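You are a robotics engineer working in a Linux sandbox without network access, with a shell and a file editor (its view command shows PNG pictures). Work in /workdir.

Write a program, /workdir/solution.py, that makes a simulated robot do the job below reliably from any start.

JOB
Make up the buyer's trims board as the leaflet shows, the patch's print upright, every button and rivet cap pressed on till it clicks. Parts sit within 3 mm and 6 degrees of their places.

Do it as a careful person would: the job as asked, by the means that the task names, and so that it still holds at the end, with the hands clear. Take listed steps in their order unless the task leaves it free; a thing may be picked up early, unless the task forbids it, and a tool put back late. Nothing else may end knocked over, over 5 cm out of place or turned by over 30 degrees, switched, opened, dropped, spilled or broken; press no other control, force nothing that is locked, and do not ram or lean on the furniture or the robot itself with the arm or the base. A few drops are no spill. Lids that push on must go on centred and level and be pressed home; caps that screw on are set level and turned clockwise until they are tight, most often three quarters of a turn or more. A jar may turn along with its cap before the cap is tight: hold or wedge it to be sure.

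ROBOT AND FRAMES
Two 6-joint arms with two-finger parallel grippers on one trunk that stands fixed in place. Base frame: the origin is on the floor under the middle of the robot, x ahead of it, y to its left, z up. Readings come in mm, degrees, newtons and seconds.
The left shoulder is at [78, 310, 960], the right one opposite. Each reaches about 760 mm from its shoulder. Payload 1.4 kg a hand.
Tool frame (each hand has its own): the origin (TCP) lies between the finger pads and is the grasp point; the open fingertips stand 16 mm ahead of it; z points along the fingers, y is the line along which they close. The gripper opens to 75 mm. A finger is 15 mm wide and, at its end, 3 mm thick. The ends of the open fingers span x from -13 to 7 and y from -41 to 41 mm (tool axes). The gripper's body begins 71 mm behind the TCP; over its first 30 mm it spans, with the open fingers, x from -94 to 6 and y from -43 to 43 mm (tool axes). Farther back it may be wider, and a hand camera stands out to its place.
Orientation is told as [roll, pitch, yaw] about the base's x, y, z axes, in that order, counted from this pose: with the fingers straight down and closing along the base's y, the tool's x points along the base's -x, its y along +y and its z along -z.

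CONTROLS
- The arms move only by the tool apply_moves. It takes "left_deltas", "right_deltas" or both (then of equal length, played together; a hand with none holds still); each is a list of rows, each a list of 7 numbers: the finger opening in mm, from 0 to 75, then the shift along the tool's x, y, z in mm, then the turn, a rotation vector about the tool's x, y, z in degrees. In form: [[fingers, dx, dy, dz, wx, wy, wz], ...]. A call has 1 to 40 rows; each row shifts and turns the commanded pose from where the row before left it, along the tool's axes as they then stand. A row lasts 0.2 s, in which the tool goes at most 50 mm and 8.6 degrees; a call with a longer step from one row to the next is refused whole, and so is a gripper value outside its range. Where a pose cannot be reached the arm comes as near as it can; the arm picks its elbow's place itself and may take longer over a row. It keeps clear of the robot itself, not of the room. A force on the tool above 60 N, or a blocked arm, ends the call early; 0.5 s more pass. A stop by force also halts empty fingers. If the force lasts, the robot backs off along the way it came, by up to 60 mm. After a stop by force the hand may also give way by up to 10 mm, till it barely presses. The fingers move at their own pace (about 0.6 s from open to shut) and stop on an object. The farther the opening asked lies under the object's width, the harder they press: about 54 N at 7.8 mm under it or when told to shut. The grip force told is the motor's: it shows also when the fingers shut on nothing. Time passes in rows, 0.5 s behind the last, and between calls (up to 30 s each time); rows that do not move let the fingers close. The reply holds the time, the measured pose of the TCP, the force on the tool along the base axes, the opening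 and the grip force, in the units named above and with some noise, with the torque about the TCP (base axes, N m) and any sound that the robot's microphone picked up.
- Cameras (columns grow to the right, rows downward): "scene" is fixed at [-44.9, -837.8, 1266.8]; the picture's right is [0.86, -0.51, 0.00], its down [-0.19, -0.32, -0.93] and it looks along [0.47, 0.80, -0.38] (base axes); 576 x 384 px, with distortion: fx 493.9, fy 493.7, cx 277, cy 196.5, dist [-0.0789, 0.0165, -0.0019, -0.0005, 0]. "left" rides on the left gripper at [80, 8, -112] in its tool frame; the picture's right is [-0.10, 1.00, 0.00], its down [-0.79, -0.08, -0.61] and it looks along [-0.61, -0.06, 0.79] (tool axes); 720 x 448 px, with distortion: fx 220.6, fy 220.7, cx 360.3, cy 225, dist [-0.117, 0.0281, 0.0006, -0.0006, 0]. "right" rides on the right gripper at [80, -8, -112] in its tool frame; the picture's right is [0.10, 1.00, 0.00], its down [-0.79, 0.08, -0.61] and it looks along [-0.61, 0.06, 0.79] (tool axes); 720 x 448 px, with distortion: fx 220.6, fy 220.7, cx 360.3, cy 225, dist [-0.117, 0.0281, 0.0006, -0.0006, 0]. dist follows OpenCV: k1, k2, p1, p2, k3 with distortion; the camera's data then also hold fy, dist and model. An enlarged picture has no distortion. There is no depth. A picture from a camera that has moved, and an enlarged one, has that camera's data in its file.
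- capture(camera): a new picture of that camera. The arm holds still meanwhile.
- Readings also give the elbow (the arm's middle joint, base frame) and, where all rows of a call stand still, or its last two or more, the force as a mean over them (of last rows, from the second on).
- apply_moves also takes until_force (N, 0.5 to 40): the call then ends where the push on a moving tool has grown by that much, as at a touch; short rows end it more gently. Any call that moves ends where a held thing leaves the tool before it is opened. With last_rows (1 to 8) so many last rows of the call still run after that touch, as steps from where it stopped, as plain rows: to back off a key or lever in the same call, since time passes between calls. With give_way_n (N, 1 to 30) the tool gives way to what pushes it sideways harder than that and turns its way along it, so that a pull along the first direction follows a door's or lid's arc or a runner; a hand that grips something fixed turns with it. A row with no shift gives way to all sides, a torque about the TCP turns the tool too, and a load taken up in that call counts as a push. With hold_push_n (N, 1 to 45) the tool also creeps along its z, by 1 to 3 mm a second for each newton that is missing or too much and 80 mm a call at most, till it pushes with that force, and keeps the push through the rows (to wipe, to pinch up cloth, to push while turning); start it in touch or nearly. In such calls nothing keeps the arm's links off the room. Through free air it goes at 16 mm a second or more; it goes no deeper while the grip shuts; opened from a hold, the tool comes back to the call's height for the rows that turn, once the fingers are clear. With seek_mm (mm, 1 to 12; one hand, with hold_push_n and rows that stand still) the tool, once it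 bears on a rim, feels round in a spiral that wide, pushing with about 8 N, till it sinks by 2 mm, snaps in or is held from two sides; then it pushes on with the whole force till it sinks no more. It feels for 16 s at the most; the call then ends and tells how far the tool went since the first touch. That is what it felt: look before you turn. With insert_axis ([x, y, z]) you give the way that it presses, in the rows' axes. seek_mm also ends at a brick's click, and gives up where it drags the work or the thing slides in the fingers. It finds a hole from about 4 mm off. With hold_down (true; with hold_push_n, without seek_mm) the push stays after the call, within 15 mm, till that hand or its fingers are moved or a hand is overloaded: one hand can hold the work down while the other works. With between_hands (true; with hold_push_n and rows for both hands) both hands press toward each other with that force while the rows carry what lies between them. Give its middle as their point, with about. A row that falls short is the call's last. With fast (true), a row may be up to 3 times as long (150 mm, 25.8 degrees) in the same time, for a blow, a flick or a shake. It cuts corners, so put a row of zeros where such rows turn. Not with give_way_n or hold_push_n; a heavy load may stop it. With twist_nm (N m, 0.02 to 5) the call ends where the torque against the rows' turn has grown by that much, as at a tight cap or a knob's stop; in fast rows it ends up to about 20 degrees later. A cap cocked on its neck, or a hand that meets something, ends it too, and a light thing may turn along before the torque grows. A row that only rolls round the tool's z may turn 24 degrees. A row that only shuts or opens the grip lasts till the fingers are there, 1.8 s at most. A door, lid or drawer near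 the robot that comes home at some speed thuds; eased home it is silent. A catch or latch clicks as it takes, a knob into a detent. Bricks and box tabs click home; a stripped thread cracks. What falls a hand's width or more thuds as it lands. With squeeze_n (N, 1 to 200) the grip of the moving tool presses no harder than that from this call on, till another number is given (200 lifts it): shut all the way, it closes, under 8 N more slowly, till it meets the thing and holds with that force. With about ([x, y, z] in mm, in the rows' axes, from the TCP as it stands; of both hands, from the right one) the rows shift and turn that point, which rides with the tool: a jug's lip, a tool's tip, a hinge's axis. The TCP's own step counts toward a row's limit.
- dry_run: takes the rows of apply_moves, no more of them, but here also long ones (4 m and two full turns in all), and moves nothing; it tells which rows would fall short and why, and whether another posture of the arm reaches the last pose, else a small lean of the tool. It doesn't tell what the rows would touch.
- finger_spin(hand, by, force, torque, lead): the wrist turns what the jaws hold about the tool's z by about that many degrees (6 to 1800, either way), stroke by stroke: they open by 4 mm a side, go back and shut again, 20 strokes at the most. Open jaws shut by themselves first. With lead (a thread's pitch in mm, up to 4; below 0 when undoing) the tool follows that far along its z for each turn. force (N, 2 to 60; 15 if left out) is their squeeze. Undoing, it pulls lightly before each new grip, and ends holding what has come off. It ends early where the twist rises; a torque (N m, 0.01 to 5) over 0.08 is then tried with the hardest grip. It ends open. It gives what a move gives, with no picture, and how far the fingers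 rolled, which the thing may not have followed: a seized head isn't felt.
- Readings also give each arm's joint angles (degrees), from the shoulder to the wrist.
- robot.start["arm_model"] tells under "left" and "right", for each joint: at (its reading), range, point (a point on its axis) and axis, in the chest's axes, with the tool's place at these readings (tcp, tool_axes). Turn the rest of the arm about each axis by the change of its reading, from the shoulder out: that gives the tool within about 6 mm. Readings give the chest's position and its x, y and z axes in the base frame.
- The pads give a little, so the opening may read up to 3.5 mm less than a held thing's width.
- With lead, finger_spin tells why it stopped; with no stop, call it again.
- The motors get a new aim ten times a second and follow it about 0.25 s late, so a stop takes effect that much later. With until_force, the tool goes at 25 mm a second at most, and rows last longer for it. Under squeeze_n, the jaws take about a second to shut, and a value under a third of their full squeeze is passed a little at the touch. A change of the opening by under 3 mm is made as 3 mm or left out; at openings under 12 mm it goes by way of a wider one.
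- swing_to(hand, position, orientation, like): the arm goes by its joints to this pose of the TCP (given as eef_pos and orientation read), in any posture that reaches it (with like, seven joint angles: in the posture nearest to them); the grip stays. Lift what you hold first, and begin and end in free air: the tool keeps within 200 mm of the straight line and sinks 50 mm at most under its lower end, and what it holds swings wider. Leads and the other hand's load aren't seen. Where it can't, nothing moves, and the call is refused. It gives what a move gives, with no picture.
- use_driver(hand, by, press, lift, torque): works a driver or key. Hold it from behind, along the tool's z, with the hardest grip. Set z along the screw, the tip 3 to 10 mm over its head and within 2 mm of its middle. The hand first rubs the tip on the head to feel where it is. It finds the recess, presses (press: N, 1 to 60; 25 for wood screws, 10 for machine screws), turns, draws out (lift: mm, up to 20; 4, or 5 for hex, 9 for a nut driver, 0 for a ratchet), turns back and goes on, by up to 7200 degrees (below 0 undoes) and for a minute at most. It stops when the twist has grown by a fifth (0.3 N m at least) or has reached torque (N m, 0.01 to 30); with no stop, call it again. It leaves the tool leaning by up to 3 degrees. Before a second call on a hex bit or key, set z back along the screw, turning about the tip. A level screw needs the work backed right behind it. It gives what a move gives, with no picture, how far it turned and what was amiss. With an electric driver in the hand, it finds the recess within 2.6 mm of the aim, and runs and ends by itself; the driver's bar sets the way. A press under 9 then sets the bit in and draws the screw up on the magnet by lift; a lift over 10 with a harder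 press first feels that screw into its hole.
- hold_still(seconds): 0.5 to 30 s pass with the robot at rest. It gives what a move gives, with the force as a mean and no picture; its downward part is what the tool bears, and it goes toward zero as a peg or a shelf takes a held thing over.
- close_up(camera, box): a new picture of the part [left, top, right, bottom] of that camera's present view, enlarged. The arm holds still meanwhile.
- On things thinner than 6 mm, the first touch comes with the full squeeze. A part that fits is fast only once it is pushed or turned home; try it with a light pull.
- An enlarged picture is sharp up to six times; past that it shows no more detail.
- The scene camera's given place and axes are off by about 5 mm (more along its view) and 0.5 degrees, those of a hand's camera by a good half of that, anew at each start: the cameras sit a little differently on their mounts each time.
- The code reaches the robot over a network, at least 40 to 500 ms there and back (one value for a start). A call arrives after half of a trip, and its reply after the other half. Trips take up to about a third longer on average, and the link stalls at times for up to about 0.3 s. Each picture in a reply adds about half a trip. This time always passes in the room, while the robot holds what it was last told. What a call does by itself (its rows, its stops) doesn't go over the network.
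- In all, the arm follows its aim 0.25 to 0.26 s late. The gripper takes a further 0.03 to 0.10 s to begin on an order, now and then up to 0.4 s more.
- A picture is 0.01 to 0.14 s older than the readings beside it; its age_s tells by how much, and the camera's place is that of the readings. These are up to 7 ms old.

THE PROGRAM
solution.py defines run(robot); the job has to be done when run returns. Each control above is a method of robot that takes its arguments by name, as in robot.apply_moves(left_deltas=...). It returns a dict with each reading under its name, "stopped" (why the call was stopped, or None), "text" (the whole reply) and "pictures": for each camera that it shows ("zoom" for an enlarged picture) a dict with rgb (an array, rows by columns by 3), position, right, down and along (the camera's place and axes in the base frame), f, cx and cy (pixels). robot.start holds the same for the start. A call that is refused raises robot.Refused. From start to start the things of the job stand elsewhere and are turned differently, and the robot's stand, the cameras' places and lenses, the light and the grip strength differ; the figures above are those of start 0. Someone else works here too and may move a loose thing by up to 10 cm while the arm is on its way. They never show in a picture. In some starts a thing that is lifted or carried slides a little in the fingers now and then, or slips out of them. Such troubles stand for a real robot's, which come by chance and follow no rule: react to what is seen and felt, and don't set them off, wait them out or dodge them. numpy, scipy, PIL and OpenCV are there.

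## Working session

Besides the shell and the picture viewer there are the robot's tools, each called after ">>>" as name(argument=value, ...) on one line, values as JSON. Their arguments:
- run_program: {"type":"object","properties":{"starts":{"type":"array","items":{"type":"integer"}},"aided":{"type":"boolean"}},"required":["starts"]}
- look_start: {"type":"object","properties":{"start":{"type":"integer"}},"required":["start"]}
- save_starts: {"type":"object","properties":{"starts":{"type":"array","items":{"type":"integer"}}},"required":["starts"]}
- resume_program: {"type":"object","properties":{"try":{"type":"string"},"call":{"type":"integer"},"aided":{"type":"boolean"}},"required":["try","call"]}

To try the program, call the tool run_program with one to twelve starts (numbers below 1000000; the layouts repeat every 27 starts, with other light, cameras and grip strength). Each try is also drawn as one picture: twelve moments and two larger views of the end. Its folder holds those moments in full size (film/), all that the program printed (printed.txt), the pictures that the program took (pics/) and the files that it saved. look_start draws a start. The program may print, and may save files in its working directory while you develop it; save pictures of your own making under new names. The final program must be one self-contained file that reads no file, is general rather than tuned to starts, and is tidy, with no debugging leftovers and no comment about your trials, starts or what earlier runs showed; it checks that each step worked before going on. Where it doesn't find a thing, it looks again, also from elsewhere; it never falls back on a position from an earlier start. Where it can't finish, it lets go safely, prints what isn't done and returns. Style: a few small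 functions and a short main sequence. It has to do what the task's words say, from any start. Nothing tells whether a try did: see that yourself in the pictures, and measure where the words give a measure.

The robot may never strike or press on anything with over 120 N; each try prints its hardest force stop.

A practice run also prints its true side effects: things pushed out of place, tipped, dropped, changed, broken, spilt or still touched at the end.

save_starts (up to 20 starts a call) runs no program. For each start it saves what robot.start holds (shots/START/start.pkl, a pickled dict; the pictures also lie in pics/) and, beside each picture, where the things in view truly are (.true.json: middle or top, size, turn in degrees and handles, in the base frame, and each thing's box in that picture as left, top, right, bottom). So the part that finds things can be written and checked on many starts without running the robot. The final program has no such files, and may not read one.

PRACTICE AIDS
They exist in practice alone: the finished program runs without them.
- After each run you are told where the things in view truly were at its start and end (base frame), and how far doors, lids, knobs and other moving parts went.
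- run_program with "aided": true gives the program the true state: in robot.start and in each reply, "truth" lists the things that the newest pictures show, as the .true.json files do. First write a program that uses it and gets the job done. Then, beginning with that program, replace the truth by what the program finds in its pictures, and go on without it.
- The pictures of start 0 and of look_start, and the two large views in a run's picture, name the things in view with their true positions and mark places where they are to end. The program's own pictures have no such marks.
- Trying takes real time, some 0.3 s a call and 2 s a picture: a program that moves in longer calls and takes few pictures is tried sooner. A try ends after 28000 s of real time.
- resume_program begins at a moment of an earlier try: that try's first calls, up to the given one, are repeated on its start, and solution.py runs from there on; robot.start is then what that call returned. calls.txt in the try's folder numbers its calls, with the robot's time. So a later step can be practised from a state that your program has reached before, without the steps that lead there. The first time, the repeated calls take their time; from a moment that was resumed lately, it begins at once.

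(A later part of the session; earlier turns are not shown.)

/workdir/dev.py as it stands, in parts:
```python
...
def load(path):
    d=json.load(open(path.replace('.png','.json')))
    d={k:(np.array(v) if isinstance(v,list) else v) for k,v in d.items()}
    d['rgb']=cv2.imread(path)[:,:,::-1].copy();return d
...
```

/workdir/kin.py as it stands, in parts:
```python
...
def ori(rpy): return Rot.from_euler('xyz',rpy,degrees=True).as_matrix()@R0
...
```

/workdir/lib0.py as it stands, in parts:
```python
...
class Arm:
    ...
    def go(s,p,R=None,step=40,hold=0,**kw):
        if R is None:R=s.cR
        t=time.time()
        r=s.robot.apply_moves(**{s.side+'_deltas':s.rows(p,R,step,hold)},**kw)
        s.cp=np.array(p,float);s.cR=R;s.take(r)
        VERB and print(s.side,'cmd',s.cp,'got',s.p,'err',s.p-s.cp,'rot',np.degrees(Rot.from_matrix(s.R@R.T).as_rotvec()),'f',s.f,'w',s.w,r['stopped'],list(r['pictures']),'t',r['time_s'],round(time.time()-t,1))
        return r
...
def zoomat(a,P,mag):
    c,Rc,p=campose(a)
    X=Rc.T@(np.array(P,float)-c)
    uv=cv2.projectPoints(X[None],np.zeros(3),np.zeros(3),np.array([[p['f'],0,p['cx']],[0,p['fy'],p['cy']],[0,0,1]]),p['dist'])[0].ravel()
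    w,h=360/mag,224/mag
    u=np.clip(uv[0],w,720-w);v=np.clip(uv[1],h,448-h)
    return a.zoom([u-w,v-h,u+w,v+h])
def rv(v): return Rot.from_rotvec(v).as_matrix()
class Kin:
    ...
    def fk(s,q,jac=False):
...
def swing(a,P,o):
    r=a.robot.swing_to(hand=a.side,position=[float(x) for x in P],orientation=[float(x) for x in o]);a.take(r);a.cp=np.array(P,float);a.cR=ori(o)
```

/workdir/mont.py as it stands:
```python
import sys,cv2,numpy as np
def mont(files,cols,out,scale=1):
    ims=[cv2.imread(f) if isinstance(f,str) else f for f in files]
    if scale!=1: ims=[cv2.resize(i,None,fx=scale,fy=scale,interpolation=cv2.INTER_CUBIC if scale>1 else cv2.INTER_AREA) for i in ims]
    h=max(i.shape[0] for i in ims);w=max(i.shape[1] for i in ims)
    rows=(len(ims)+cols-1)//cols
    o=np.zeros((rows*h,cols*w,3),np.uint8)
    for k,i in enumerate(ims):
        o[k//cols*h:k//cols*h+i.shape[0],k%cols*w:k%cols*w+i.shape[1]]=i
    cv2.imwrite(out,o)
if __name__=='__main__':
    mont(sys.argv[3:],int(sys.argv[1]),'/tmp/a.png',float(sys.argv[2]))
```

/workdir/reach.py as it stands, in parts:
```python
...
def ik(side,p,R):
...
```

View /tmp/a.png

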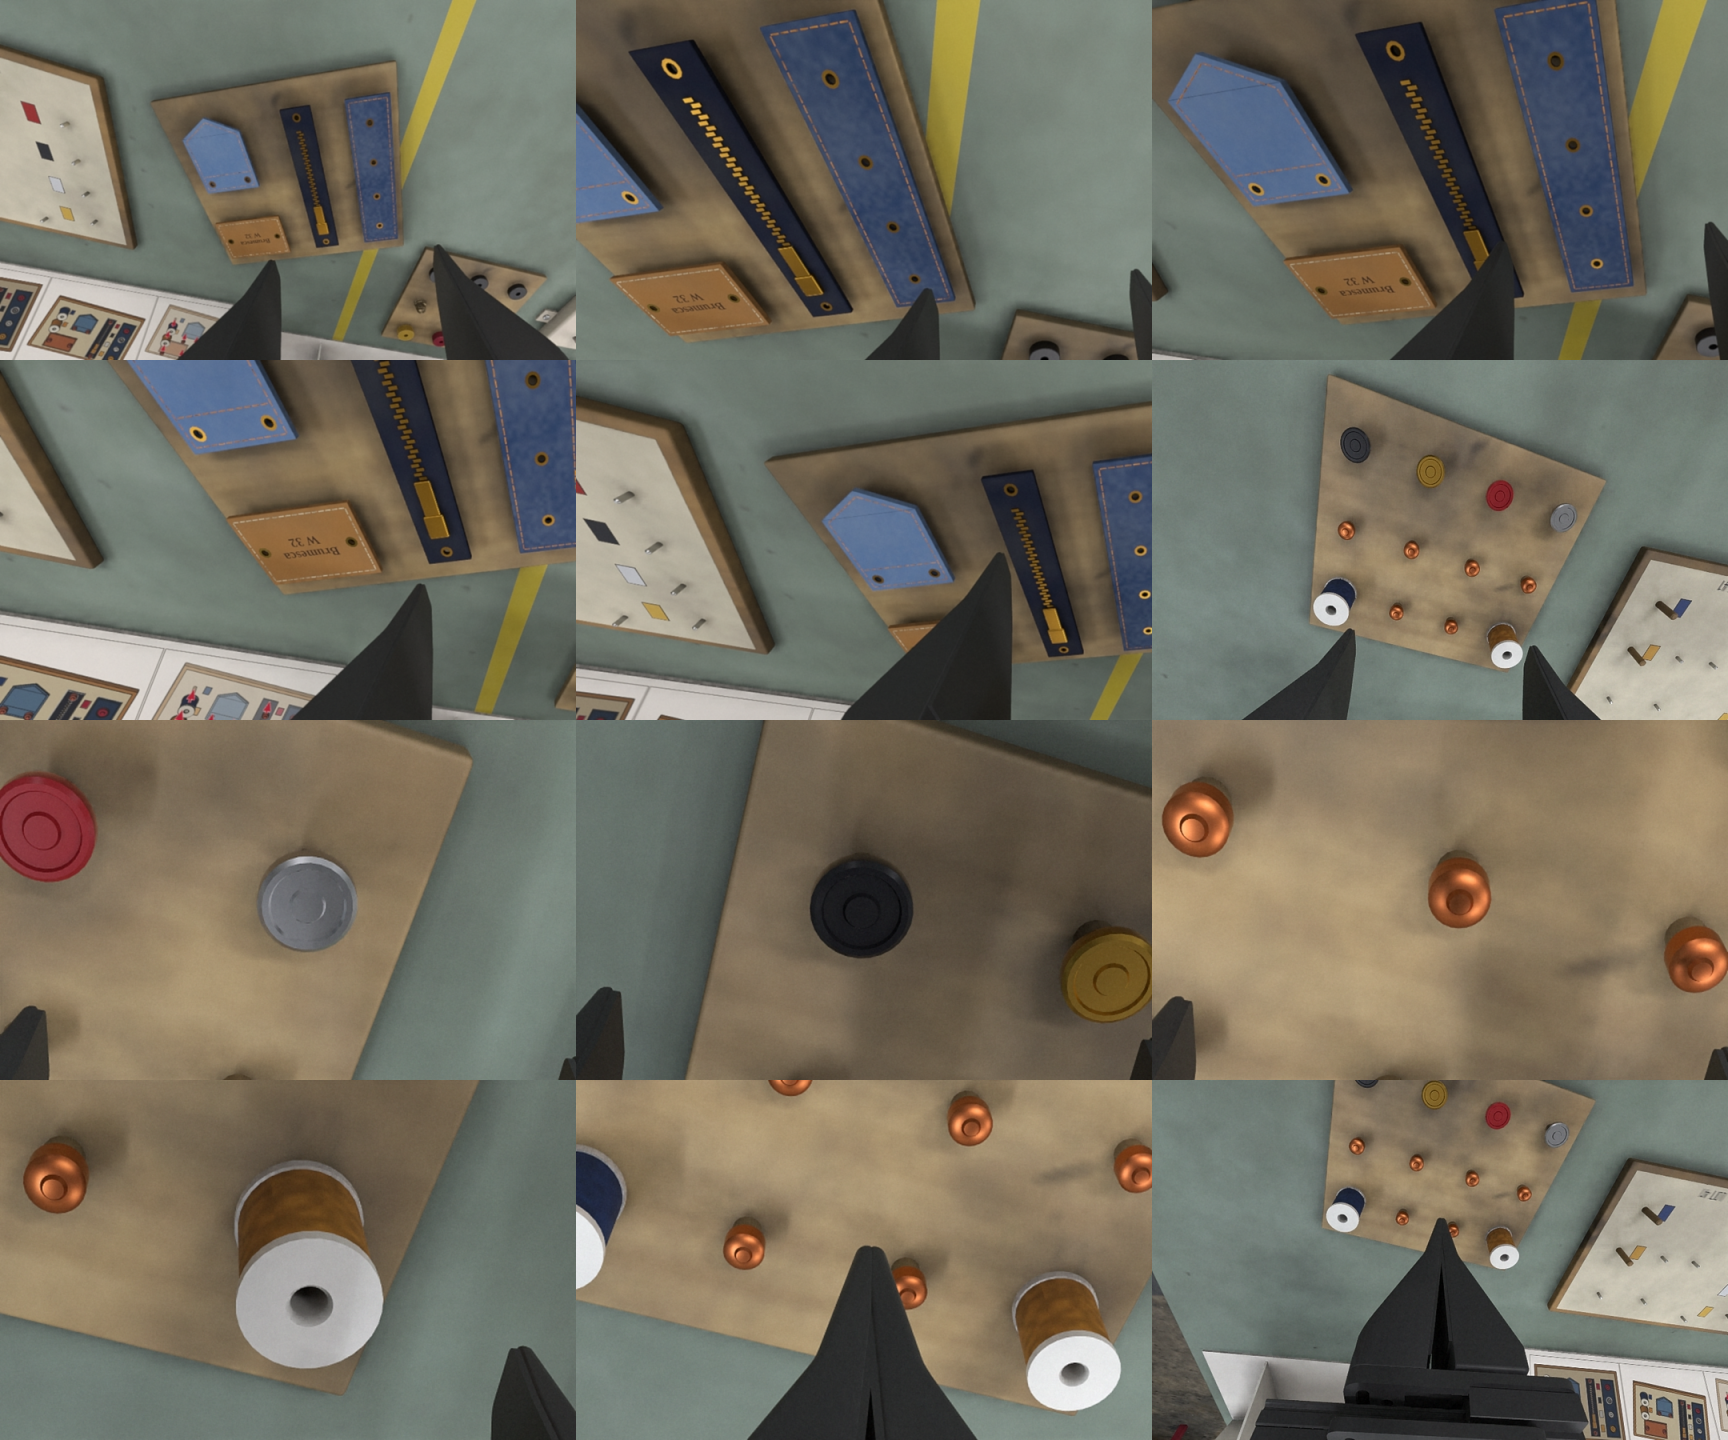

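```bash
cd /workdir && cat kin.py | head -40; cat > /tmp/t.py <<'E'
from reach import *
for P,t in [((330,260,1040),20),((330,260,1000),20),((350,260,1000),15),((300,260,1000),10),((330,260,1080),25),((300,260,1050),25),((400,200,1000),20)]:
    print(P,t,np.round(ik('left',np.array(P,float),ori([0,-t,0])),1))
import pickle
s=pickle.load(open('shots/0/start.pkl','rb'))
print(s['arm_model']['left']['range'])
for k in range(27):
    s=pickle.load(open(f'shots/{k}/start.pkl','rb'));print(k,s['left_eef_pos'],s['left_orientation'],s['right_eef_pos'],s['right_orientation'])
E
PYTHONPATH=. python3 /tmp/t.py; python3 mont.py 6 0.42 $(for i in $(seq 0 26); do echo shots/$i/pics/000_right.png; done)
```

```text
import numpy as np, pickle, json
from scipy.spatial.transform import Rotation as Rot
np.set_printoptions(precision=2,suppress=True,linewidth=200)
R0=np.diag([-1.,1,-1])
def ori(rpy): return Rot.from_euler('xyz',rpy,degrees=True).as_matrix()@R0
def rv(v): return Rot.from_rotvec(v).as_matrix()
class Kin:
    def __init__(s,start,side):
        m=start['arm_model'][side];k=[0,1,3,4,5,6]
        C=np.array(start['chest axes']).T;o=np.array(start['chest position'])
        s.q0=np.array(m['at'])[k];s.lim=np.array(m['range'])[k]
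        s.pt=np.array(m['point'])[k]@C.T+o;s.ax=np.array(m['axis'])[k]@C.T
        s.ax/=np.linalg.norm(s.ax,axis=1)[:,None]
        s.p0=C@m['tcp']+o;s.R0=C@np.array(m['tool_axes']).T
    def fk(s,q,jac=False):
        R=np.eye(3);t=np.zeros(3);P=[];A=[]
        Rs=Rot.from_rotvec(s.ax*np.radians(q-s.q0)[:,None]).as_matrix()
        for Rj,pt,ax in zip(Rs,s.pt,s.ax):
            P.append(R@pt+t);A.append(R@ax)
            t=t+R@(pt-Rj@pt);R=R@Rj
        p=R@s.p0+t
        if jac: return p,R@s.R0,np.vstack([np.cross(A,p-np.array(P)).T*np.pi/180,np.array(A).T]),np.array(P)
        return p,R@s.R0
if __name__=='__main__':
    for n in (0,1,2,11):
        st=pickle.load(open(f'shots/{n}/start.pkl','rb'))
        for side in('left','right'):
            K=Kin(st,side)
            p,R,J,P=K.fk(np.array([0,0,90,90,90,0.]),True)
            print(side,p,R.ravel());print(P.ravel())
    st=pickle.load(open(f'shots/0/start.pkl','rb'));K=Kin(st,'left')
    print(K.fk(np.array([23.7, 33.9, 78.2, 67.5, 89.9, 23.6])),[398.9, 131.9, 901.8])
(330, 260, 1040) 20 [385.   -7.1  97.4  69.9   3.    8.4]
(330, 260, 1000) 20 [352.3  -8.5 107.8  60.9   3.    8.4]
(350, 260, 1000) 15 [380.2   0.4  99.   65.8   2.    7.6]
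(300, 260, 1000) 10 [362.5  -5.7 104.6  71.2   1.5   8.8]
(330, 260, 1080) 25 [404.9  -9.   90.5  73.8   4.    8.6]
(300, 260, 1050) 25 [364.8 -17.3 103.9  68.8   4.5   9.8]
(400, 200, 1000) 20 [407.7   9.6  89.5  61.8   5.8  16.2]
[[-148.0, 173.0], [-88.0, 118.0], [0.0, 0.0], [2.0, 175.0], [-88.0, 88.0], [2.0, 178.0], [-118.0, 118.0]]
0 [275.4, 443.9, 1001.1] [0.8, 0.1, 0.2] [305.6, -544.0, 959.4] [-0.9, 0.0, -0.1]
1 [320.9, 94.9, 969.5] [0.1, -0.6, -0.4] [338.5, -203.8, 968.7] [-0.2, -0.4, 0.2]
2 [312.0, 114.0, 960.4] [-0.4, 0.0, -0.4] [254.3, -473.0, 958.7] [-0.5, 0.1, -0.1]
3 [390.7, 412.4, 945.8] [0.7, -0.5, 0.2] [326.7, -314.5, 1007.0] [0.5, -0.1, 0.6]
4 [367.5, 287.2, 959.7] [0.1, -0.3, -0.1] [286.7, -424.3, 995.7] [-0.6, 0.2, -0.2]
5 [266.3, 65.4, 964.4] [-0.1, -0.5, -0.3] [238.8, -493.4, 962.7] [-0.7, 0.1, -0.2]
6 [263.8, 73.8, 990.8] [-0.5, -0.5, -0.2] [309.4, -243.6, 962.1] [0.4, -0.1, 0.0]
7 [266.2, 67.1, 971.1] [0.3, -0.3, -0.1] [282.9, -177.7, 998.4] [0.4, -0.1, 0.0]
8 [266.7, 455.7, 996.0] [0.7, 0.1, 0.2] [259.5, -468.6, 997.0] [-0.6, 0.0, -0.3]
9 [273.2, 18.9, 952.9] [0.1, -0.5, -0.2] [294.7, -261.2, 991.5] [0.3, -0.1, 0.0]
10 [272.2, 32.7, 961.0] [-0.1, -0.6, -0.3] [332.5, -357.6, 959.6] [0.3, -0.2, 0.6]
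11 [324.0, 87.1, 962.8] [0.0, -0.4, -0.1] [337.5, -200.7, 962.3] [-0.3, 0.8, 0.0]
12 [274.2, 7.1, 963.0] [0.0, -0.6, -0.3] [332.3, -387.4, 962.0] [0.2, -0.5, 0.7]
13 [308.8, 124.2, 959.8] [-0.6, 0.0, -0.3] [337.1, -203.9, 959.4] [0.4, 0.0, 0.0]
14 [273.4, 18.2, 969.9] [0.0, -0.6, -0.2] [274.5, -283.7, 968.8] [0.5, -0.6, 0.0]
15 [320.4, 97.4, 965.1] [0.4, -0.2, -0.1] [340.2, -196.4, 965.3] [0.6, 0.1, 0.0]
16 [323.0, 77.6, 953.5] [-0.4, 0.1, -0.3] [354.0, -253.0, 953.0] [-0.4, -0.2, 0.0]
17 [305.6, 132.3, 958.0] [-0.5, -0.1, -0.2] [264.8, -460.4, 956.2] [-0.5, 0.4, -0.1]
18 [254.6, 95.6, 1016.5] [-0.4, 0.2, -0.3] [302.1, -139.4, 960.8] [0.6, 0.0, 0.2]
19 [281.1, 435.6, 964.1] [0.4, -0.1, 0.1] [288.7, -165.8, 1017.1] [0.6, -0.1, 0.1]
20 [271.7, 32.8, 964.7] [-0.1, -0.6, -0.2] [301.8, -252.6, 1016.2] [0.5, 0.0, 0.1]
21 [312.5, 114.1, 990.3] [-0.6, 0.0, -0.3] [257.4, -468.4, 962.7] [-0.6, 0.2, -0.3]
22 [350.7, 180.7, 963.8] [-0.5, -0.2, 0.0] [258.7, -467.8, 988.7] [-0.6, 0.2, -0.2]
23 [302.8, 139.6, 980.8] [-0.5, -0.1, -0.1] [322.9, -526.4, 952.5] [-0.7, -0.1, -0.3]
24 [272.3, 31.9, 955.3] [-0.1, -0.6, -0.2] [338.9, -276.0, 954.3] [0.6, 0.0, 0.0]
25 [320.7, 86.9, 965.3] [-0.4, 0.1, -0.3] [254.5, -474.2, 964.5] [-0.7, 0.0, -0.1]
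26 [361.3, 162.1, 952.1] [0.3, -0.5, 0.0] [300.1, -145.7, 999.6] [0.6, -0.1, 0.0]
```

View /tmp/a.png

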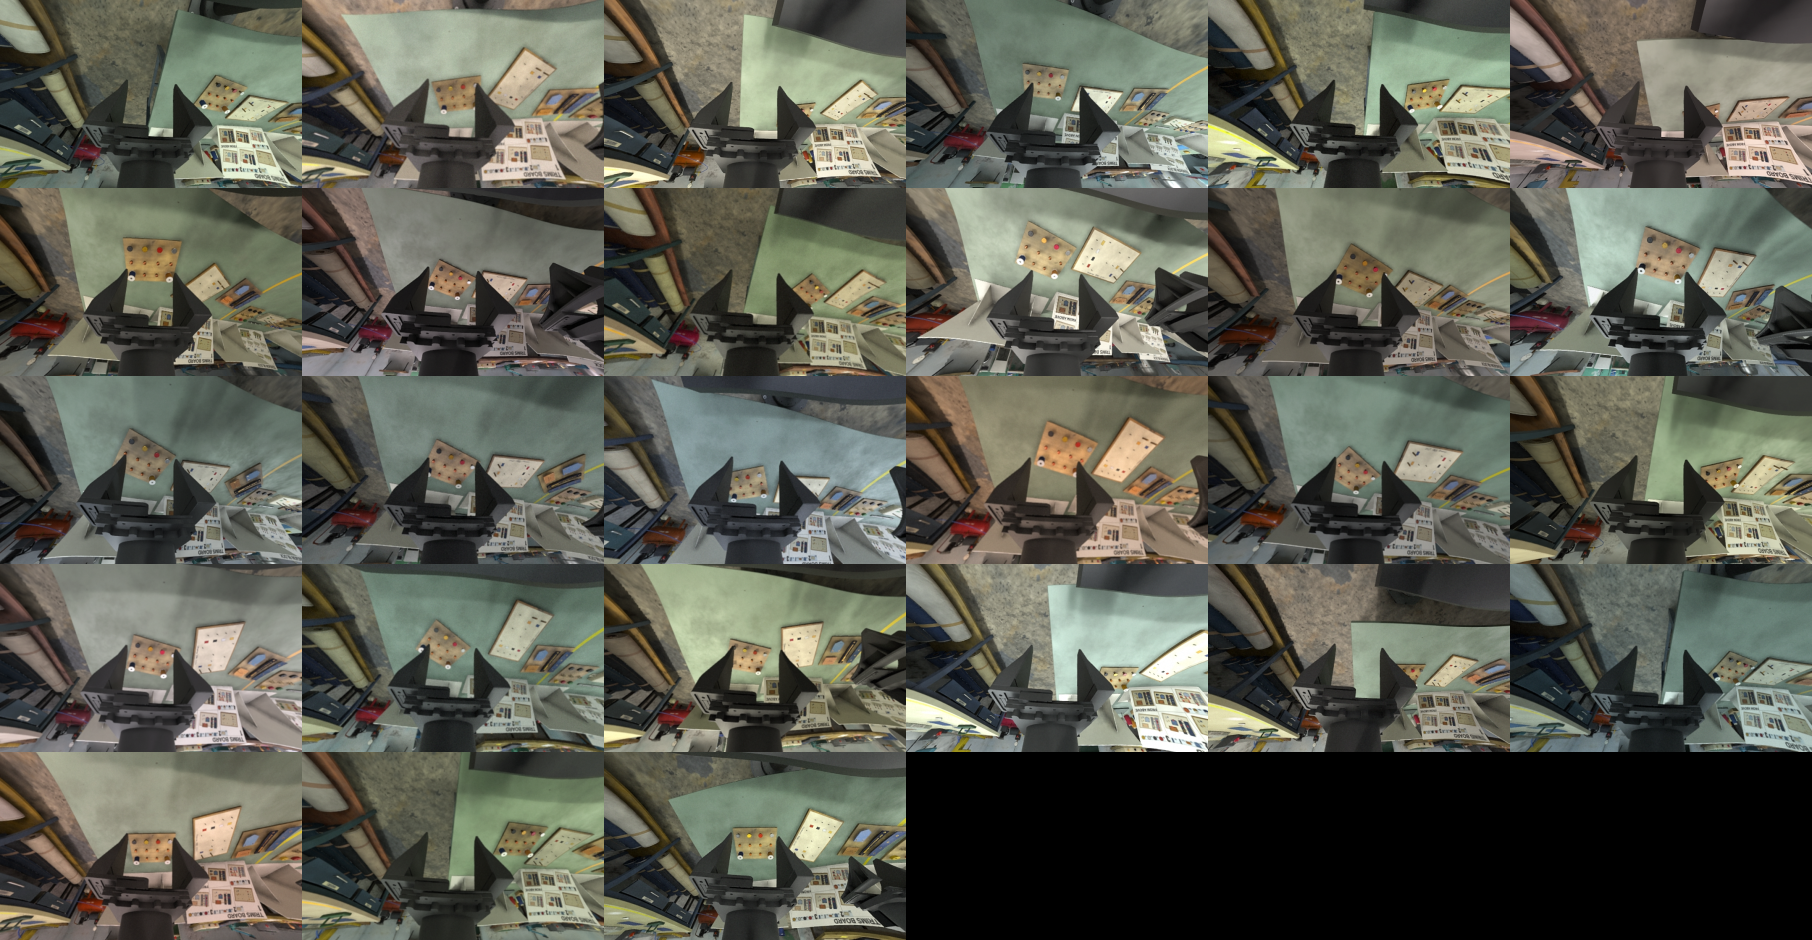

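```bash
cd /workdir && df -h . | tail -1; rm -f pins19.pkl; cat > main0.py <<'E'
def lookpose(side,T,D=230,off=12):
    b=np.array([60,300 if side=='left' else -300]);d=np.array(T[:2])-b;yaw=np.degrees(np.arctan2(d[1],d[0]));r=np.hypot(*d)
    tilt=float(np.clip((r-380)/8,0,30))
    R=ori([0,-tilt,yaw]);ray=R@[-np.sin(np.radians(off)),0,np.cos(np.radians(off))]
    return np.array(T)-ray*D-R@[80,0,-112],R,[0,-tilt,yaw]
def run(robot):
    L=Arm(robot,'left');Rr=Arm(robot,'right');log={};truth={}
    def keep(r):
        for t in r.get('truth',[]) if isinstance(r.get('truth'),list) else r.get('truth',{}).get('things',[]): truth[(t['name'],tuple(t['centre']))]=t
    keep(robot.start)
    def z(a,b):
        r=robot.close_up(camera=a.side,box=b);keep(r);return r['pictures']['zoom']
    def tiles(a,name,bs):
        a.go(a.cp,hold=3)
        log[name]=[z(a,b) for b in bs]
    swing(Rr,[330,-260,1060],[0,-22,0]);swing(L,[330,260,1060],[0,-22,0])
    for a in (L,Rr):
        tiles(a,'wide'+a.side,([0,0,720,448],[180,0,540,224],[0,0,360,224],[360,0,720,224]))
        log['tips'+a.side]=[zoomat(a,a.p+a.R@[7,s*37.5,14],6) for s in(-1,1)]+[a.p,a.R,a.w]
    by={}
    for (n,c),t in truth.items(): by.setdefault(n,[]).append(t)
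    for a,n in ((Rr,'rivet cap'),(L,'zip sample'),(L,'trims board')):
        T=np.mean([t['centre'] for t in by[n]],0)
        P,R,o=lookpose(a.side,T,290)
        try: swing(a,P,o)
        except robot.Refused as e: print('refused',n,P,o);continue
        a.go(a.cp,hold=3);log[n]=[zoomat(a,T,1.6)]
        if a is Rr: swing(Rr,[330,-260,1060],[0,-22,0])
    log['truth']=list(truth.values())
    pickle.dump(log,open('survey.pkl','wb'))
E
cat lib0.py main0.py > solution.py
```

```text
/dev/vda        252G  2.1G   80G   3% /
```

>>> run_program(starts=[27,28], aided=true)

```text
start 27: the program ran to its end; ended at 16 s after 26 calls; force stops 0; side effects: none; picture: runs/013_start27/film.png
truly, at the start (base frame, mm): trims board middle [541.0, 96.0, 761.0], turned -95.0 degrees; button fly sample middle [490.0, 488.0, 761.0], turned -70.0 degrees; zip sample middle [512.0, 427.0, 763.0], turned -70.0 degrees; waistband patch middle [590.0, 366.0, 761.0], turned -70.0 degrees; pocket sample middle [504.0, 335.0, 761.0], turned -70.0 degrees; sample spool middle [526.0, -124.0, 769.0], turned -101.0 degrees; sample spool middle [498.0, -272.0, 769.0], turned -101.0 degrees; fly button middle [399.0, -203.0, 764.0], turned -101.0 degrees; fly button middle [418.0, -104.0, 764.0], turned -101.0 degrees; fly button middle [390.0, -252.0, 764.0], turned -101.0 degrees; fly button middle [408.0, -154.0, 764.0], turned -101.0 degrees; rivet cap middle [444.0, -262.0, 763.0], turned -101.0 degrees; rivet board middle [463.0, -189.0, 752.0], turned -101.0 degrees; sample rest middle [519.0, 408.0, 750.0], turned -70.0 degrees
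truly, at the end (base frame, mm): trims board middle [541.0, 96.0, 761.0], turned -95.0 degrees; button fly sample middle [490.0, 488.0, 761.0], turned -70.0 degrees; zip sample middle [512.0, 427.0, 763.0], turned -70.0 degrees; waistband patch middle [590.0, 366.0, 761.0], turned -70.0 degrees; pocket sample middle [504.0, 335.0, 761.0], turned -70.0 degrees; sample spool middle [526.0, -124.0, 769.0], turned -101.0 degrees; sample spool middle [498.0, -272.0, 769.0], turned -101.0 degrees; fly button middle [399.0, -203.0, 764.0], turned -101.0 degrees; fly button middle [418.0, -104.0, 764.0], turned -101.0 degrees; fly button middle [390.0, -252.0, 764.0], turned -101.0 degrees; fly button middle [408.0, -154.0, 764.0], turned -101.0 degrees; rivet cap middle [472.0, -114.0, 763.0], turned -101.0 degrees; rivet cap middle [463.0, -164.0, 763.0], turned -101.0 degrees; rivet cap middle [453.0, -213.0, 763.0], turned -101.0 degrees; rivet cap middle [444.0, -262.0, 763.0], turned -101.0 degrees; rivet cap middle [517.0, -174.0, 763.0], turned -101.0 degrees

start 28: the program ran to its end; ended at 19 s after 26 calls; force stops 0; side effects: none; picture: runs/013_start28/film.png
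truly, at the start (base frame, mm): trims board middle [448.0, 88.0, 767.0], turned 161.0 degrees; button fly sample middle [538.0, 478.0, 767.0], turned -84.0 degrees; zip sample middle [545.0, 413.0, 769.0], turned -84.0 degrees; waistband patch middle [605.0, 335.0, 767.0], turned -84.0 degrees; pocket sample middle [511.0, 325.0, 767.0], turned -84.0 degrees; sample spool middle [558.0, -87.0, 775.0], turned -79.0 degrees; sample spool middle [588.0, -234.0, 775.0], turned -79.0 degrees; fly button middle [470.0, -207.0, 770.0], turned -79.0 degrees; fly button middle [450.0, -109.0, 770.0], turned -79.0 degrees; fly button middle [480.0, -256.0, 770.0], turned -79.0 degrees; fly button middle [460.0, -158.0, 770.0], turned -79.0 degrees; sample rest middle [547.0, 393.0, 756.0], turned -84.0 degrees
truly, at the end (base frame, mm): trims board middle [448.0, 88.0, 767.0], turned 161.0 degrees; button fly sample middle [538.0, 478.0, 767.0], turned -84.0 degrees; zip sample middle [545.0, 413.0, 769.0], turned -84.0 degrees; waistband patch middle [605.0, 335.0, 767.0], turned -84.0 degrees; pocket sample middle [511.0, 325.0, 767.0], turned -84.0 degrees; sample spool middle [558.0, -87.0, 775.0], turned -79.0 degrees; sample spool middle [588.0, -234.0, 775.0], turned -79.0 degrees; fly button middle [470.0, -207.0, 770.0], turned -79.0 degrees; fly button middle [450.0, -109.0, 770.0], turned -79.0 degrees; fly button middle [480.0, -256.0, 770.0], turned -79.0 degrees; fly button middle [460.0, -158.0, 770.0], turned -79.0 degrees; rivet cap middle [504.0, -98.0, 769.0], turned -79.0 degrees; rivet cap middle [514.0, -147.0, 769.0], turned -79.0 degrees; rivet cap middle [524.0, -196.0, 769.0], turned -79.0 degrees; rivet cap middle [534.0, -245.0, 769.0], turned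 -79.0 degrees; rivet board middle [524.0, -170.0, 758.0], turned -79.0 degrees
```

```bash
cd /workdir && python3 mont.py 3 0.8 $(ls runs/013_start28/pics/*zoom.png)
```

```text
(no output)
```

View /tmp/a.png

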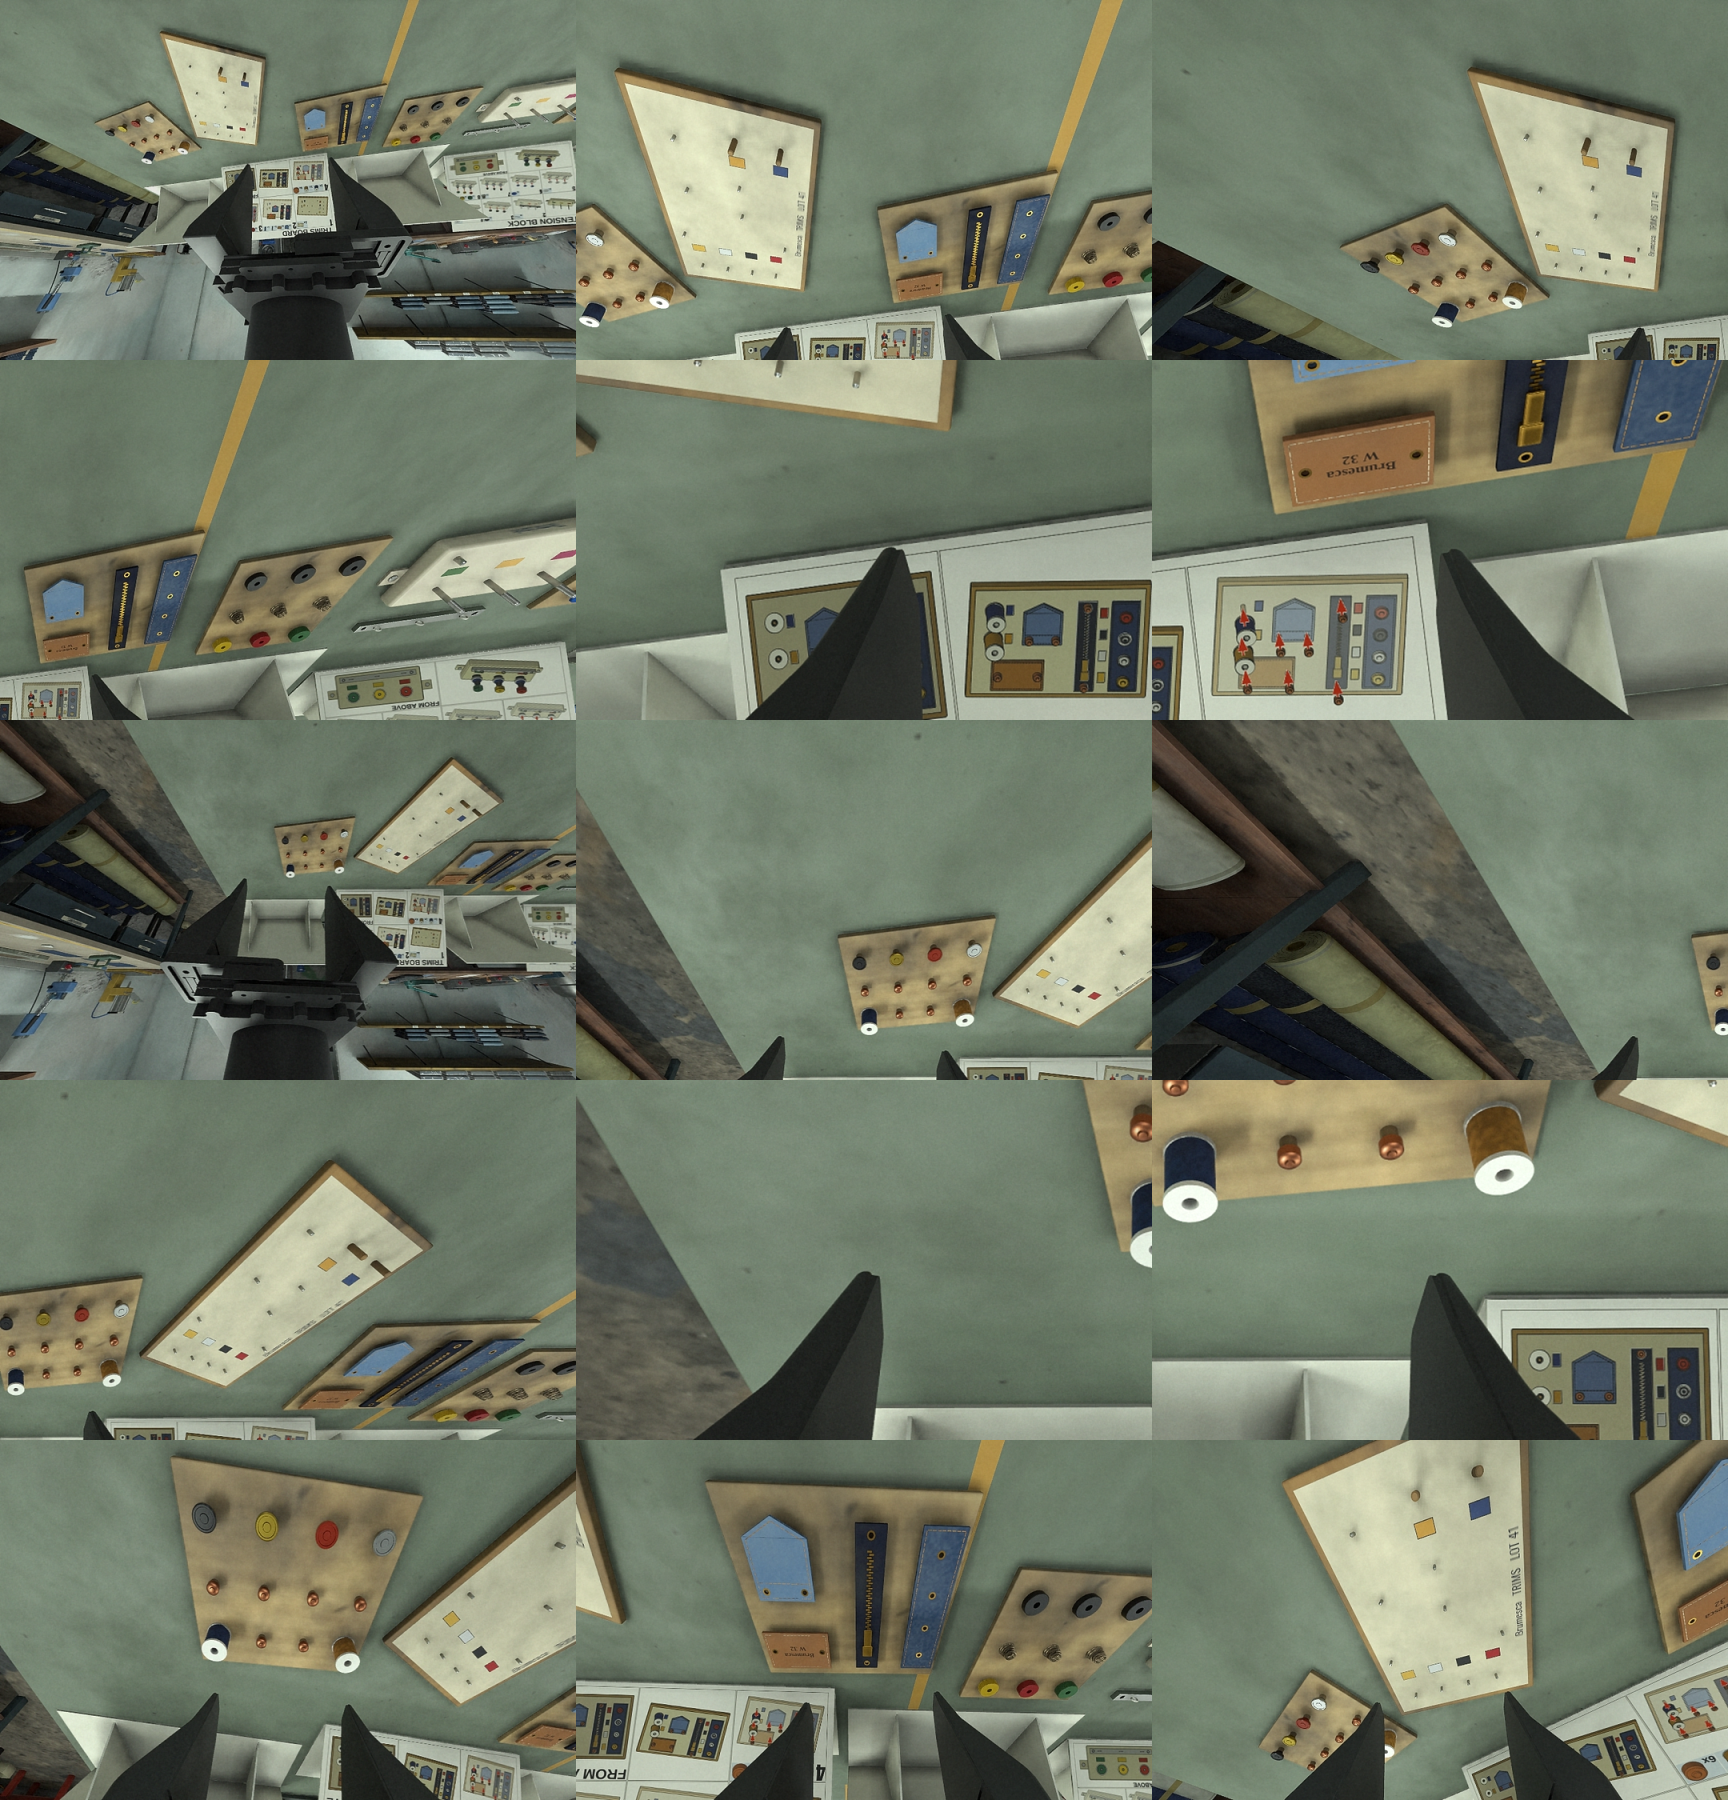

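```bash
cd /workdir && cat > main0.py <<'E'
def run(robot):
    a=Arm(robot,'right');K=Kin(robot.start,'right');log=[]
    rng=np.random.default_rng(0)
    def rec(tag):
        q=a.q[[0,1,3,4,5,6]]
        log.append(dict(tag=tag,cp=a.cp,cR=a.cR,p=a.p,R=a.R,q=q,f=a.f,t=np.array(a.r['right_ft_torque']),J=K.fk(q,True)[2]))
    a.g=0
    for P,o in (([340,-200,800],[0,-10,20]),([400,-330,800],[0,-25,-5])):
        swing(a,np.array(P)+[0,0,60],o);a.go(np.array(P,float),hold=4);rec('free')
        for i in range(8):
            a.go(np.array(P)+rng.normal(0,8,3),ori(o)@rv(rng.normal(0,.04,3)),hold=5);rec('free')
        a.go(np.array(P,float),ori(o),hold=3)
        a.go(np.array(P)-[0,0,25.],hold=4);rec('near')
        for d in (10,10,8,8,8):
            a.go(a.cp-[0,0,d],hold=5);rec('press');print(a.p,a.cp,a.f)
        a.go(np.array(P)+[0,0,60.],hold=2)
    pickle.dump(log,open('stiff.pkl','wb'))
E
cat lib0.py main0.py > solution.py
```

```text
(no output)
```

>>> run_program(starts=[28])

```text
start 28: the program ran to its end; ended at 64 s after 36 calls; force stops 0; side effects: none; picture: runs/014_start28/film.png
truly, at the start (base frame, mm): trims board middle [448.0, 88.0, 767.0], turned 161.0 degrees; button fly sample middle [538.0, 478.0, 767.0], turned -84.0 degrees; zip sample middle [545.0, 413.0, 769.0], turned -84.0 degrees; waistband patch middle [605.0, 335.0, 767.0], turned -84.0 degrees; pocket sample middle [511.0, 325.0, 767.0], turned -84.0 degrees; sample spool middle [558.0, -87.0, 775.0], turned -79.0 degrees; sample spool middle [588.0, -234.0, 775.0], turned -79.0 degrees; fly button middle [470.0, -207.0, 770.0], turned -79.0 degrees; fly button middle [450.0, -109.0, 770.0], turned -79.0 degrees; fly button middle [480.0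, -256.0, 770.0], turned -79.0 degrees; fly button middle [460.0, -158.0, 770.0], turned -79.0 degrees; sample rest middle [547.0, 393.0, 756.0], turned -84.0 degrees
truly, at the end (base frame, mm): trims board middle [448.0, 88.0, 767.0], turned 161.0 degrees; button fly sample middle [538.0, 478.0, 767.0], turned -84.0 degrees; zip sample middle [545.0, 413.0, 769.0], turned -84.0 degrees; waistband patch middle [605.0, 335.0, 767.0], turned -84.0 degrees; pocket sample middle [511.0, 325.0, 767.0], turned -84.0 degrees; sample spool middle [558.0, -87.0, 775.0], turned -79.0 degrees; sample spool middle [588.0, -234.0, 775.0], turned -79.0 degrees; fly button middle [470.0, -207.0, 770.0], turned -79.0 degrees; fly button middle [450.0, -109.0, 770.0], turned -79.0 degrees; fly button middle [480.0, -256.0, 770.0], turned -79.0 degrees; fly button middle [460.0, -158.0, 770.0], turned -79.0 degrees; rivet cap middle [504.0, -98.0, 769.0], turned -79.0 degrees; rivet cap middle [514.0, -147.0, 769.0], turned -79.0 degrees; rivet cap middle [524.0, -196.0, 769.0], turned -79.0 degrees; rivet cap middle [534.0, -245.0, 769.0], turned -79.0 degrees; rivet cap middle [568.0, -136.0, 769.0], turned -79.0 degrees
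[ 341.4 -199.2  768.9] [ 340. -200.  765.] [ 0.3 -0.1  1.5]
[ 342.3 -198.7  763.7] [ 340. -200.  755.] [-1.  -1.3 10.8]
[ 342.3 -198.7  763.2] [ 340. -200.  747.] [-2.5 -2.2 13.9]
[ 342.  -198.8  762.7] [ 340. -200.  739.] [-5.4 -2.5 22.7]
[ 342.1 -198.6  761.9] [ 340. -200.  731.] [-5.  -2.9 29.8]
[ 402.5 -328.3  768.6] [ 400. -330.  765.] [0.4 0.  1.5]
[ 403.2 -328.4  764.7] [ 400. -330.  755.] [-3.7 -0.3  9.7]
[ 403.3 -328.   764. ] [ 400. -330.  747.] [-5.9  0.1 16.7]
[ 403.5 -328.3  763.3] [ 400. -330.  739.] [-9.5  0.3 26.3]
[ 401.7 -328.1  759.9] [ 400. -330.  731.] [-13.    0.7  32.6]
```

```bash
cd /workdir && cat > t1.py <<'E'
from kin import *
L=pickle.load(open('runs/014_start28/stiff.pkl','rb'))
A=[];B=[]
for r in L:
    e=np.r_[r['cp']-r['p'],np.degrees(Rot.from_matrix(r['cR']@r['R'].T).as_rotvec())]
    J=r['J'];dq=np.linalg.solve(J,e)  # deg
    Js=J.copy();Js[:3]*=180/np.pi/1000
    tau=-Js.T@np.r_[r['f'],r['t']]
    print(r['tag'][:2],dq,tau)
    A.append(np.radians(dq));B.append(tau)
A=np.array(A);B=np.array(B)
for j in range(6):
    k=np.polyfit(A[:,j],B[:,j],1);print(j,k,np.std(B[:,j]-np.polyval(k,A[:,j])))
E
python3 t1.py
```

```text
fr [ 0.06  1.13  0.29 -0.62 -0.04  0.26] [ 0.1   0.3   0.36  0.12 -0.05  0.  ]
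fr [ 0.02 -0.38  0.03 -0.38  0.17  0.45] [-0.15  0.33  1.05  0.63  0.06  0.02]
fr [-0.18  0.65 -0.25 -0.81 -0.28 -0.24] [-0.32 -0.03 -0.58 -0.49  0.16 -0.1 ]
fr [ 0.4  -0.87  0.4  -0.3   0.32 -0.12] [-0.05  0.07  0.72  0.51  0.09 -0.06]
fr [ 0.28  0.72 -0.43  0.51  0.47  0.56] [ 0.48 -0.04 -0.81 -0.6  -0.27  0.14]
fr [-0.44  0.56 -0.68  0.11 -0.51 -0.5 ] [-0.15 -0.24 -0.94 -0.64  0.08 -0.05]
fr [ 0.06 -0.74  0.59  0.14  0.3  -0.01] [ 0.11  0.11  0.9   0.69 -0.06  0.03]
fr [ 0.03 -0.73  0.52 -0.42  0.51  0.09] [-0.03  0.21  1.02  0.69  0.03  0.03]
fr [-0.2   0.83 -0.64  0.4  -0.27 -0.49] [-0.46 -0.29 -1.02 -0.66  0.23 -0.12]
ne [ 0.09  0.8   0.2  -0.19  0.26 -0.21] [ 0.16  0.74  0.53  0.01 -0.03  0.  ]
pr [ 0.12  0.84 -0.06 -0.18  0.29 -0.08] [ 0.05  0.41  0.31  0.01 -0.03  0.02]
pr [ 0.03  1.55  0.4  -1.35  0.17 -0.17] [ 0.26  2.74  1.19 -0.34 -0.05  0.03]
pr [ 0.03  2.89  0.73 -3.03  0.17 -0.17] [ 0.4   3.22  0.9  -0.8  -0.17  0.02]
pr [ 0.03  4.29  0.98 -4.67  0.17 -0.17] [ 0.18  5.08  1.08 -1.53 -0.04 -0.01]
pr [ 0.    5.2   1.88 -6.98  0.17 -0.19] [ 0.32  7.07  2.27 -1.56 -0.09  0.02]
fr [-0.15  0.65  0.68 -0.82 -0.09  0.22] [-0.    0.54  0.22 -0.08  0.    0.02]
fr [ 0.03  0.38 -0.35  0.17 -0.46  0.26] [-0.29 -0.16 -1.02 -0.65  0.07  0.07]
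fr [-0.07 -0.82  0.55 -0.54  0.05 -0.64] [ 0.15  0.5   1.12  0.59 -0.03  0.02]
fr [-0.34  0.58 -0.75  0.74 -0.36 -0.28] [ 0.04 -0.23 -0.86 -0.5  -0.04 -0.01]
fr [ 0.05  0.52 -0.45 -0.38 -0.3   0.15] [-0.16  0.02 -0.82 -0.62  0.05  0.03]
fr [-0.44 -0.81  0.68 -0.58  0.04 -0.36] [-0.08  0.21  0.9   0.56  0.03 -0.01]
fr [ 0.06 -0.19  0.89 -0.97  0.36 -0.37] [ 0.37  0.22  0.46  0.22 -0.14 -0.01]
fr [-0.3  -0.72  0.29 -0.52  0.23  0.03] [-0.27 -0.15  0.73  0.52  0.14 -0.  ]
fr [-0.32  0.72 -0.45  0.25 -0.34 -0.28] [ 0.11  0.04 -0.6  -0.41 -0.04 -0.02]
ne [-0.18  0.53  0.53 -0.55  0.29 -0.44] [ 0.14  0.57  0.53  0.18 -0.03 -0.01]
pr [-0.11  0.46  0.42 -0.58  0.32 -0.38] [ 0.03  0.5   0.44  0.13 -0.03 -0.03]
pr [-0.11  1.6   0.72 -1.92  0.32 -0.37] [ 0.23  2.45  0.52 -0.23 -0.06 -0.01]
pr [-0.17  3.03  1.03 -3.65  0.34 -0.34] [ 0.12  4.17  0.94 -0.43 -0.05  0.03]
pr [-0.13  4.45  1.34 -5.39  0.31 -0.39] [ 0.17  6.48  1.33 -0.76 -0.06  0.02]
pr [-0.08  5.48  1.53 -7.1   0.44 -0.35] [ 0.14  7.73  0.98 -1.26  0.02 -0.03]
0 [24.19  0.08] 0.20194576899310882
1 [70.37  0.08] 0.8248677463983508
2 [64.23 -0.  ] 0.394957876567898
3 [10.74  0.02] 0.4889309124905973
4 [-8.76  0.  ] 0.0861733026046769
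5 [5.51 0.01] 0.036969879159855855
```

```bash
cd /workdir
python3 mont.py 3 0.8 $(ls runs/007_start4/pics/*zoom.png | tail -9)
```

```text
(no output)
```

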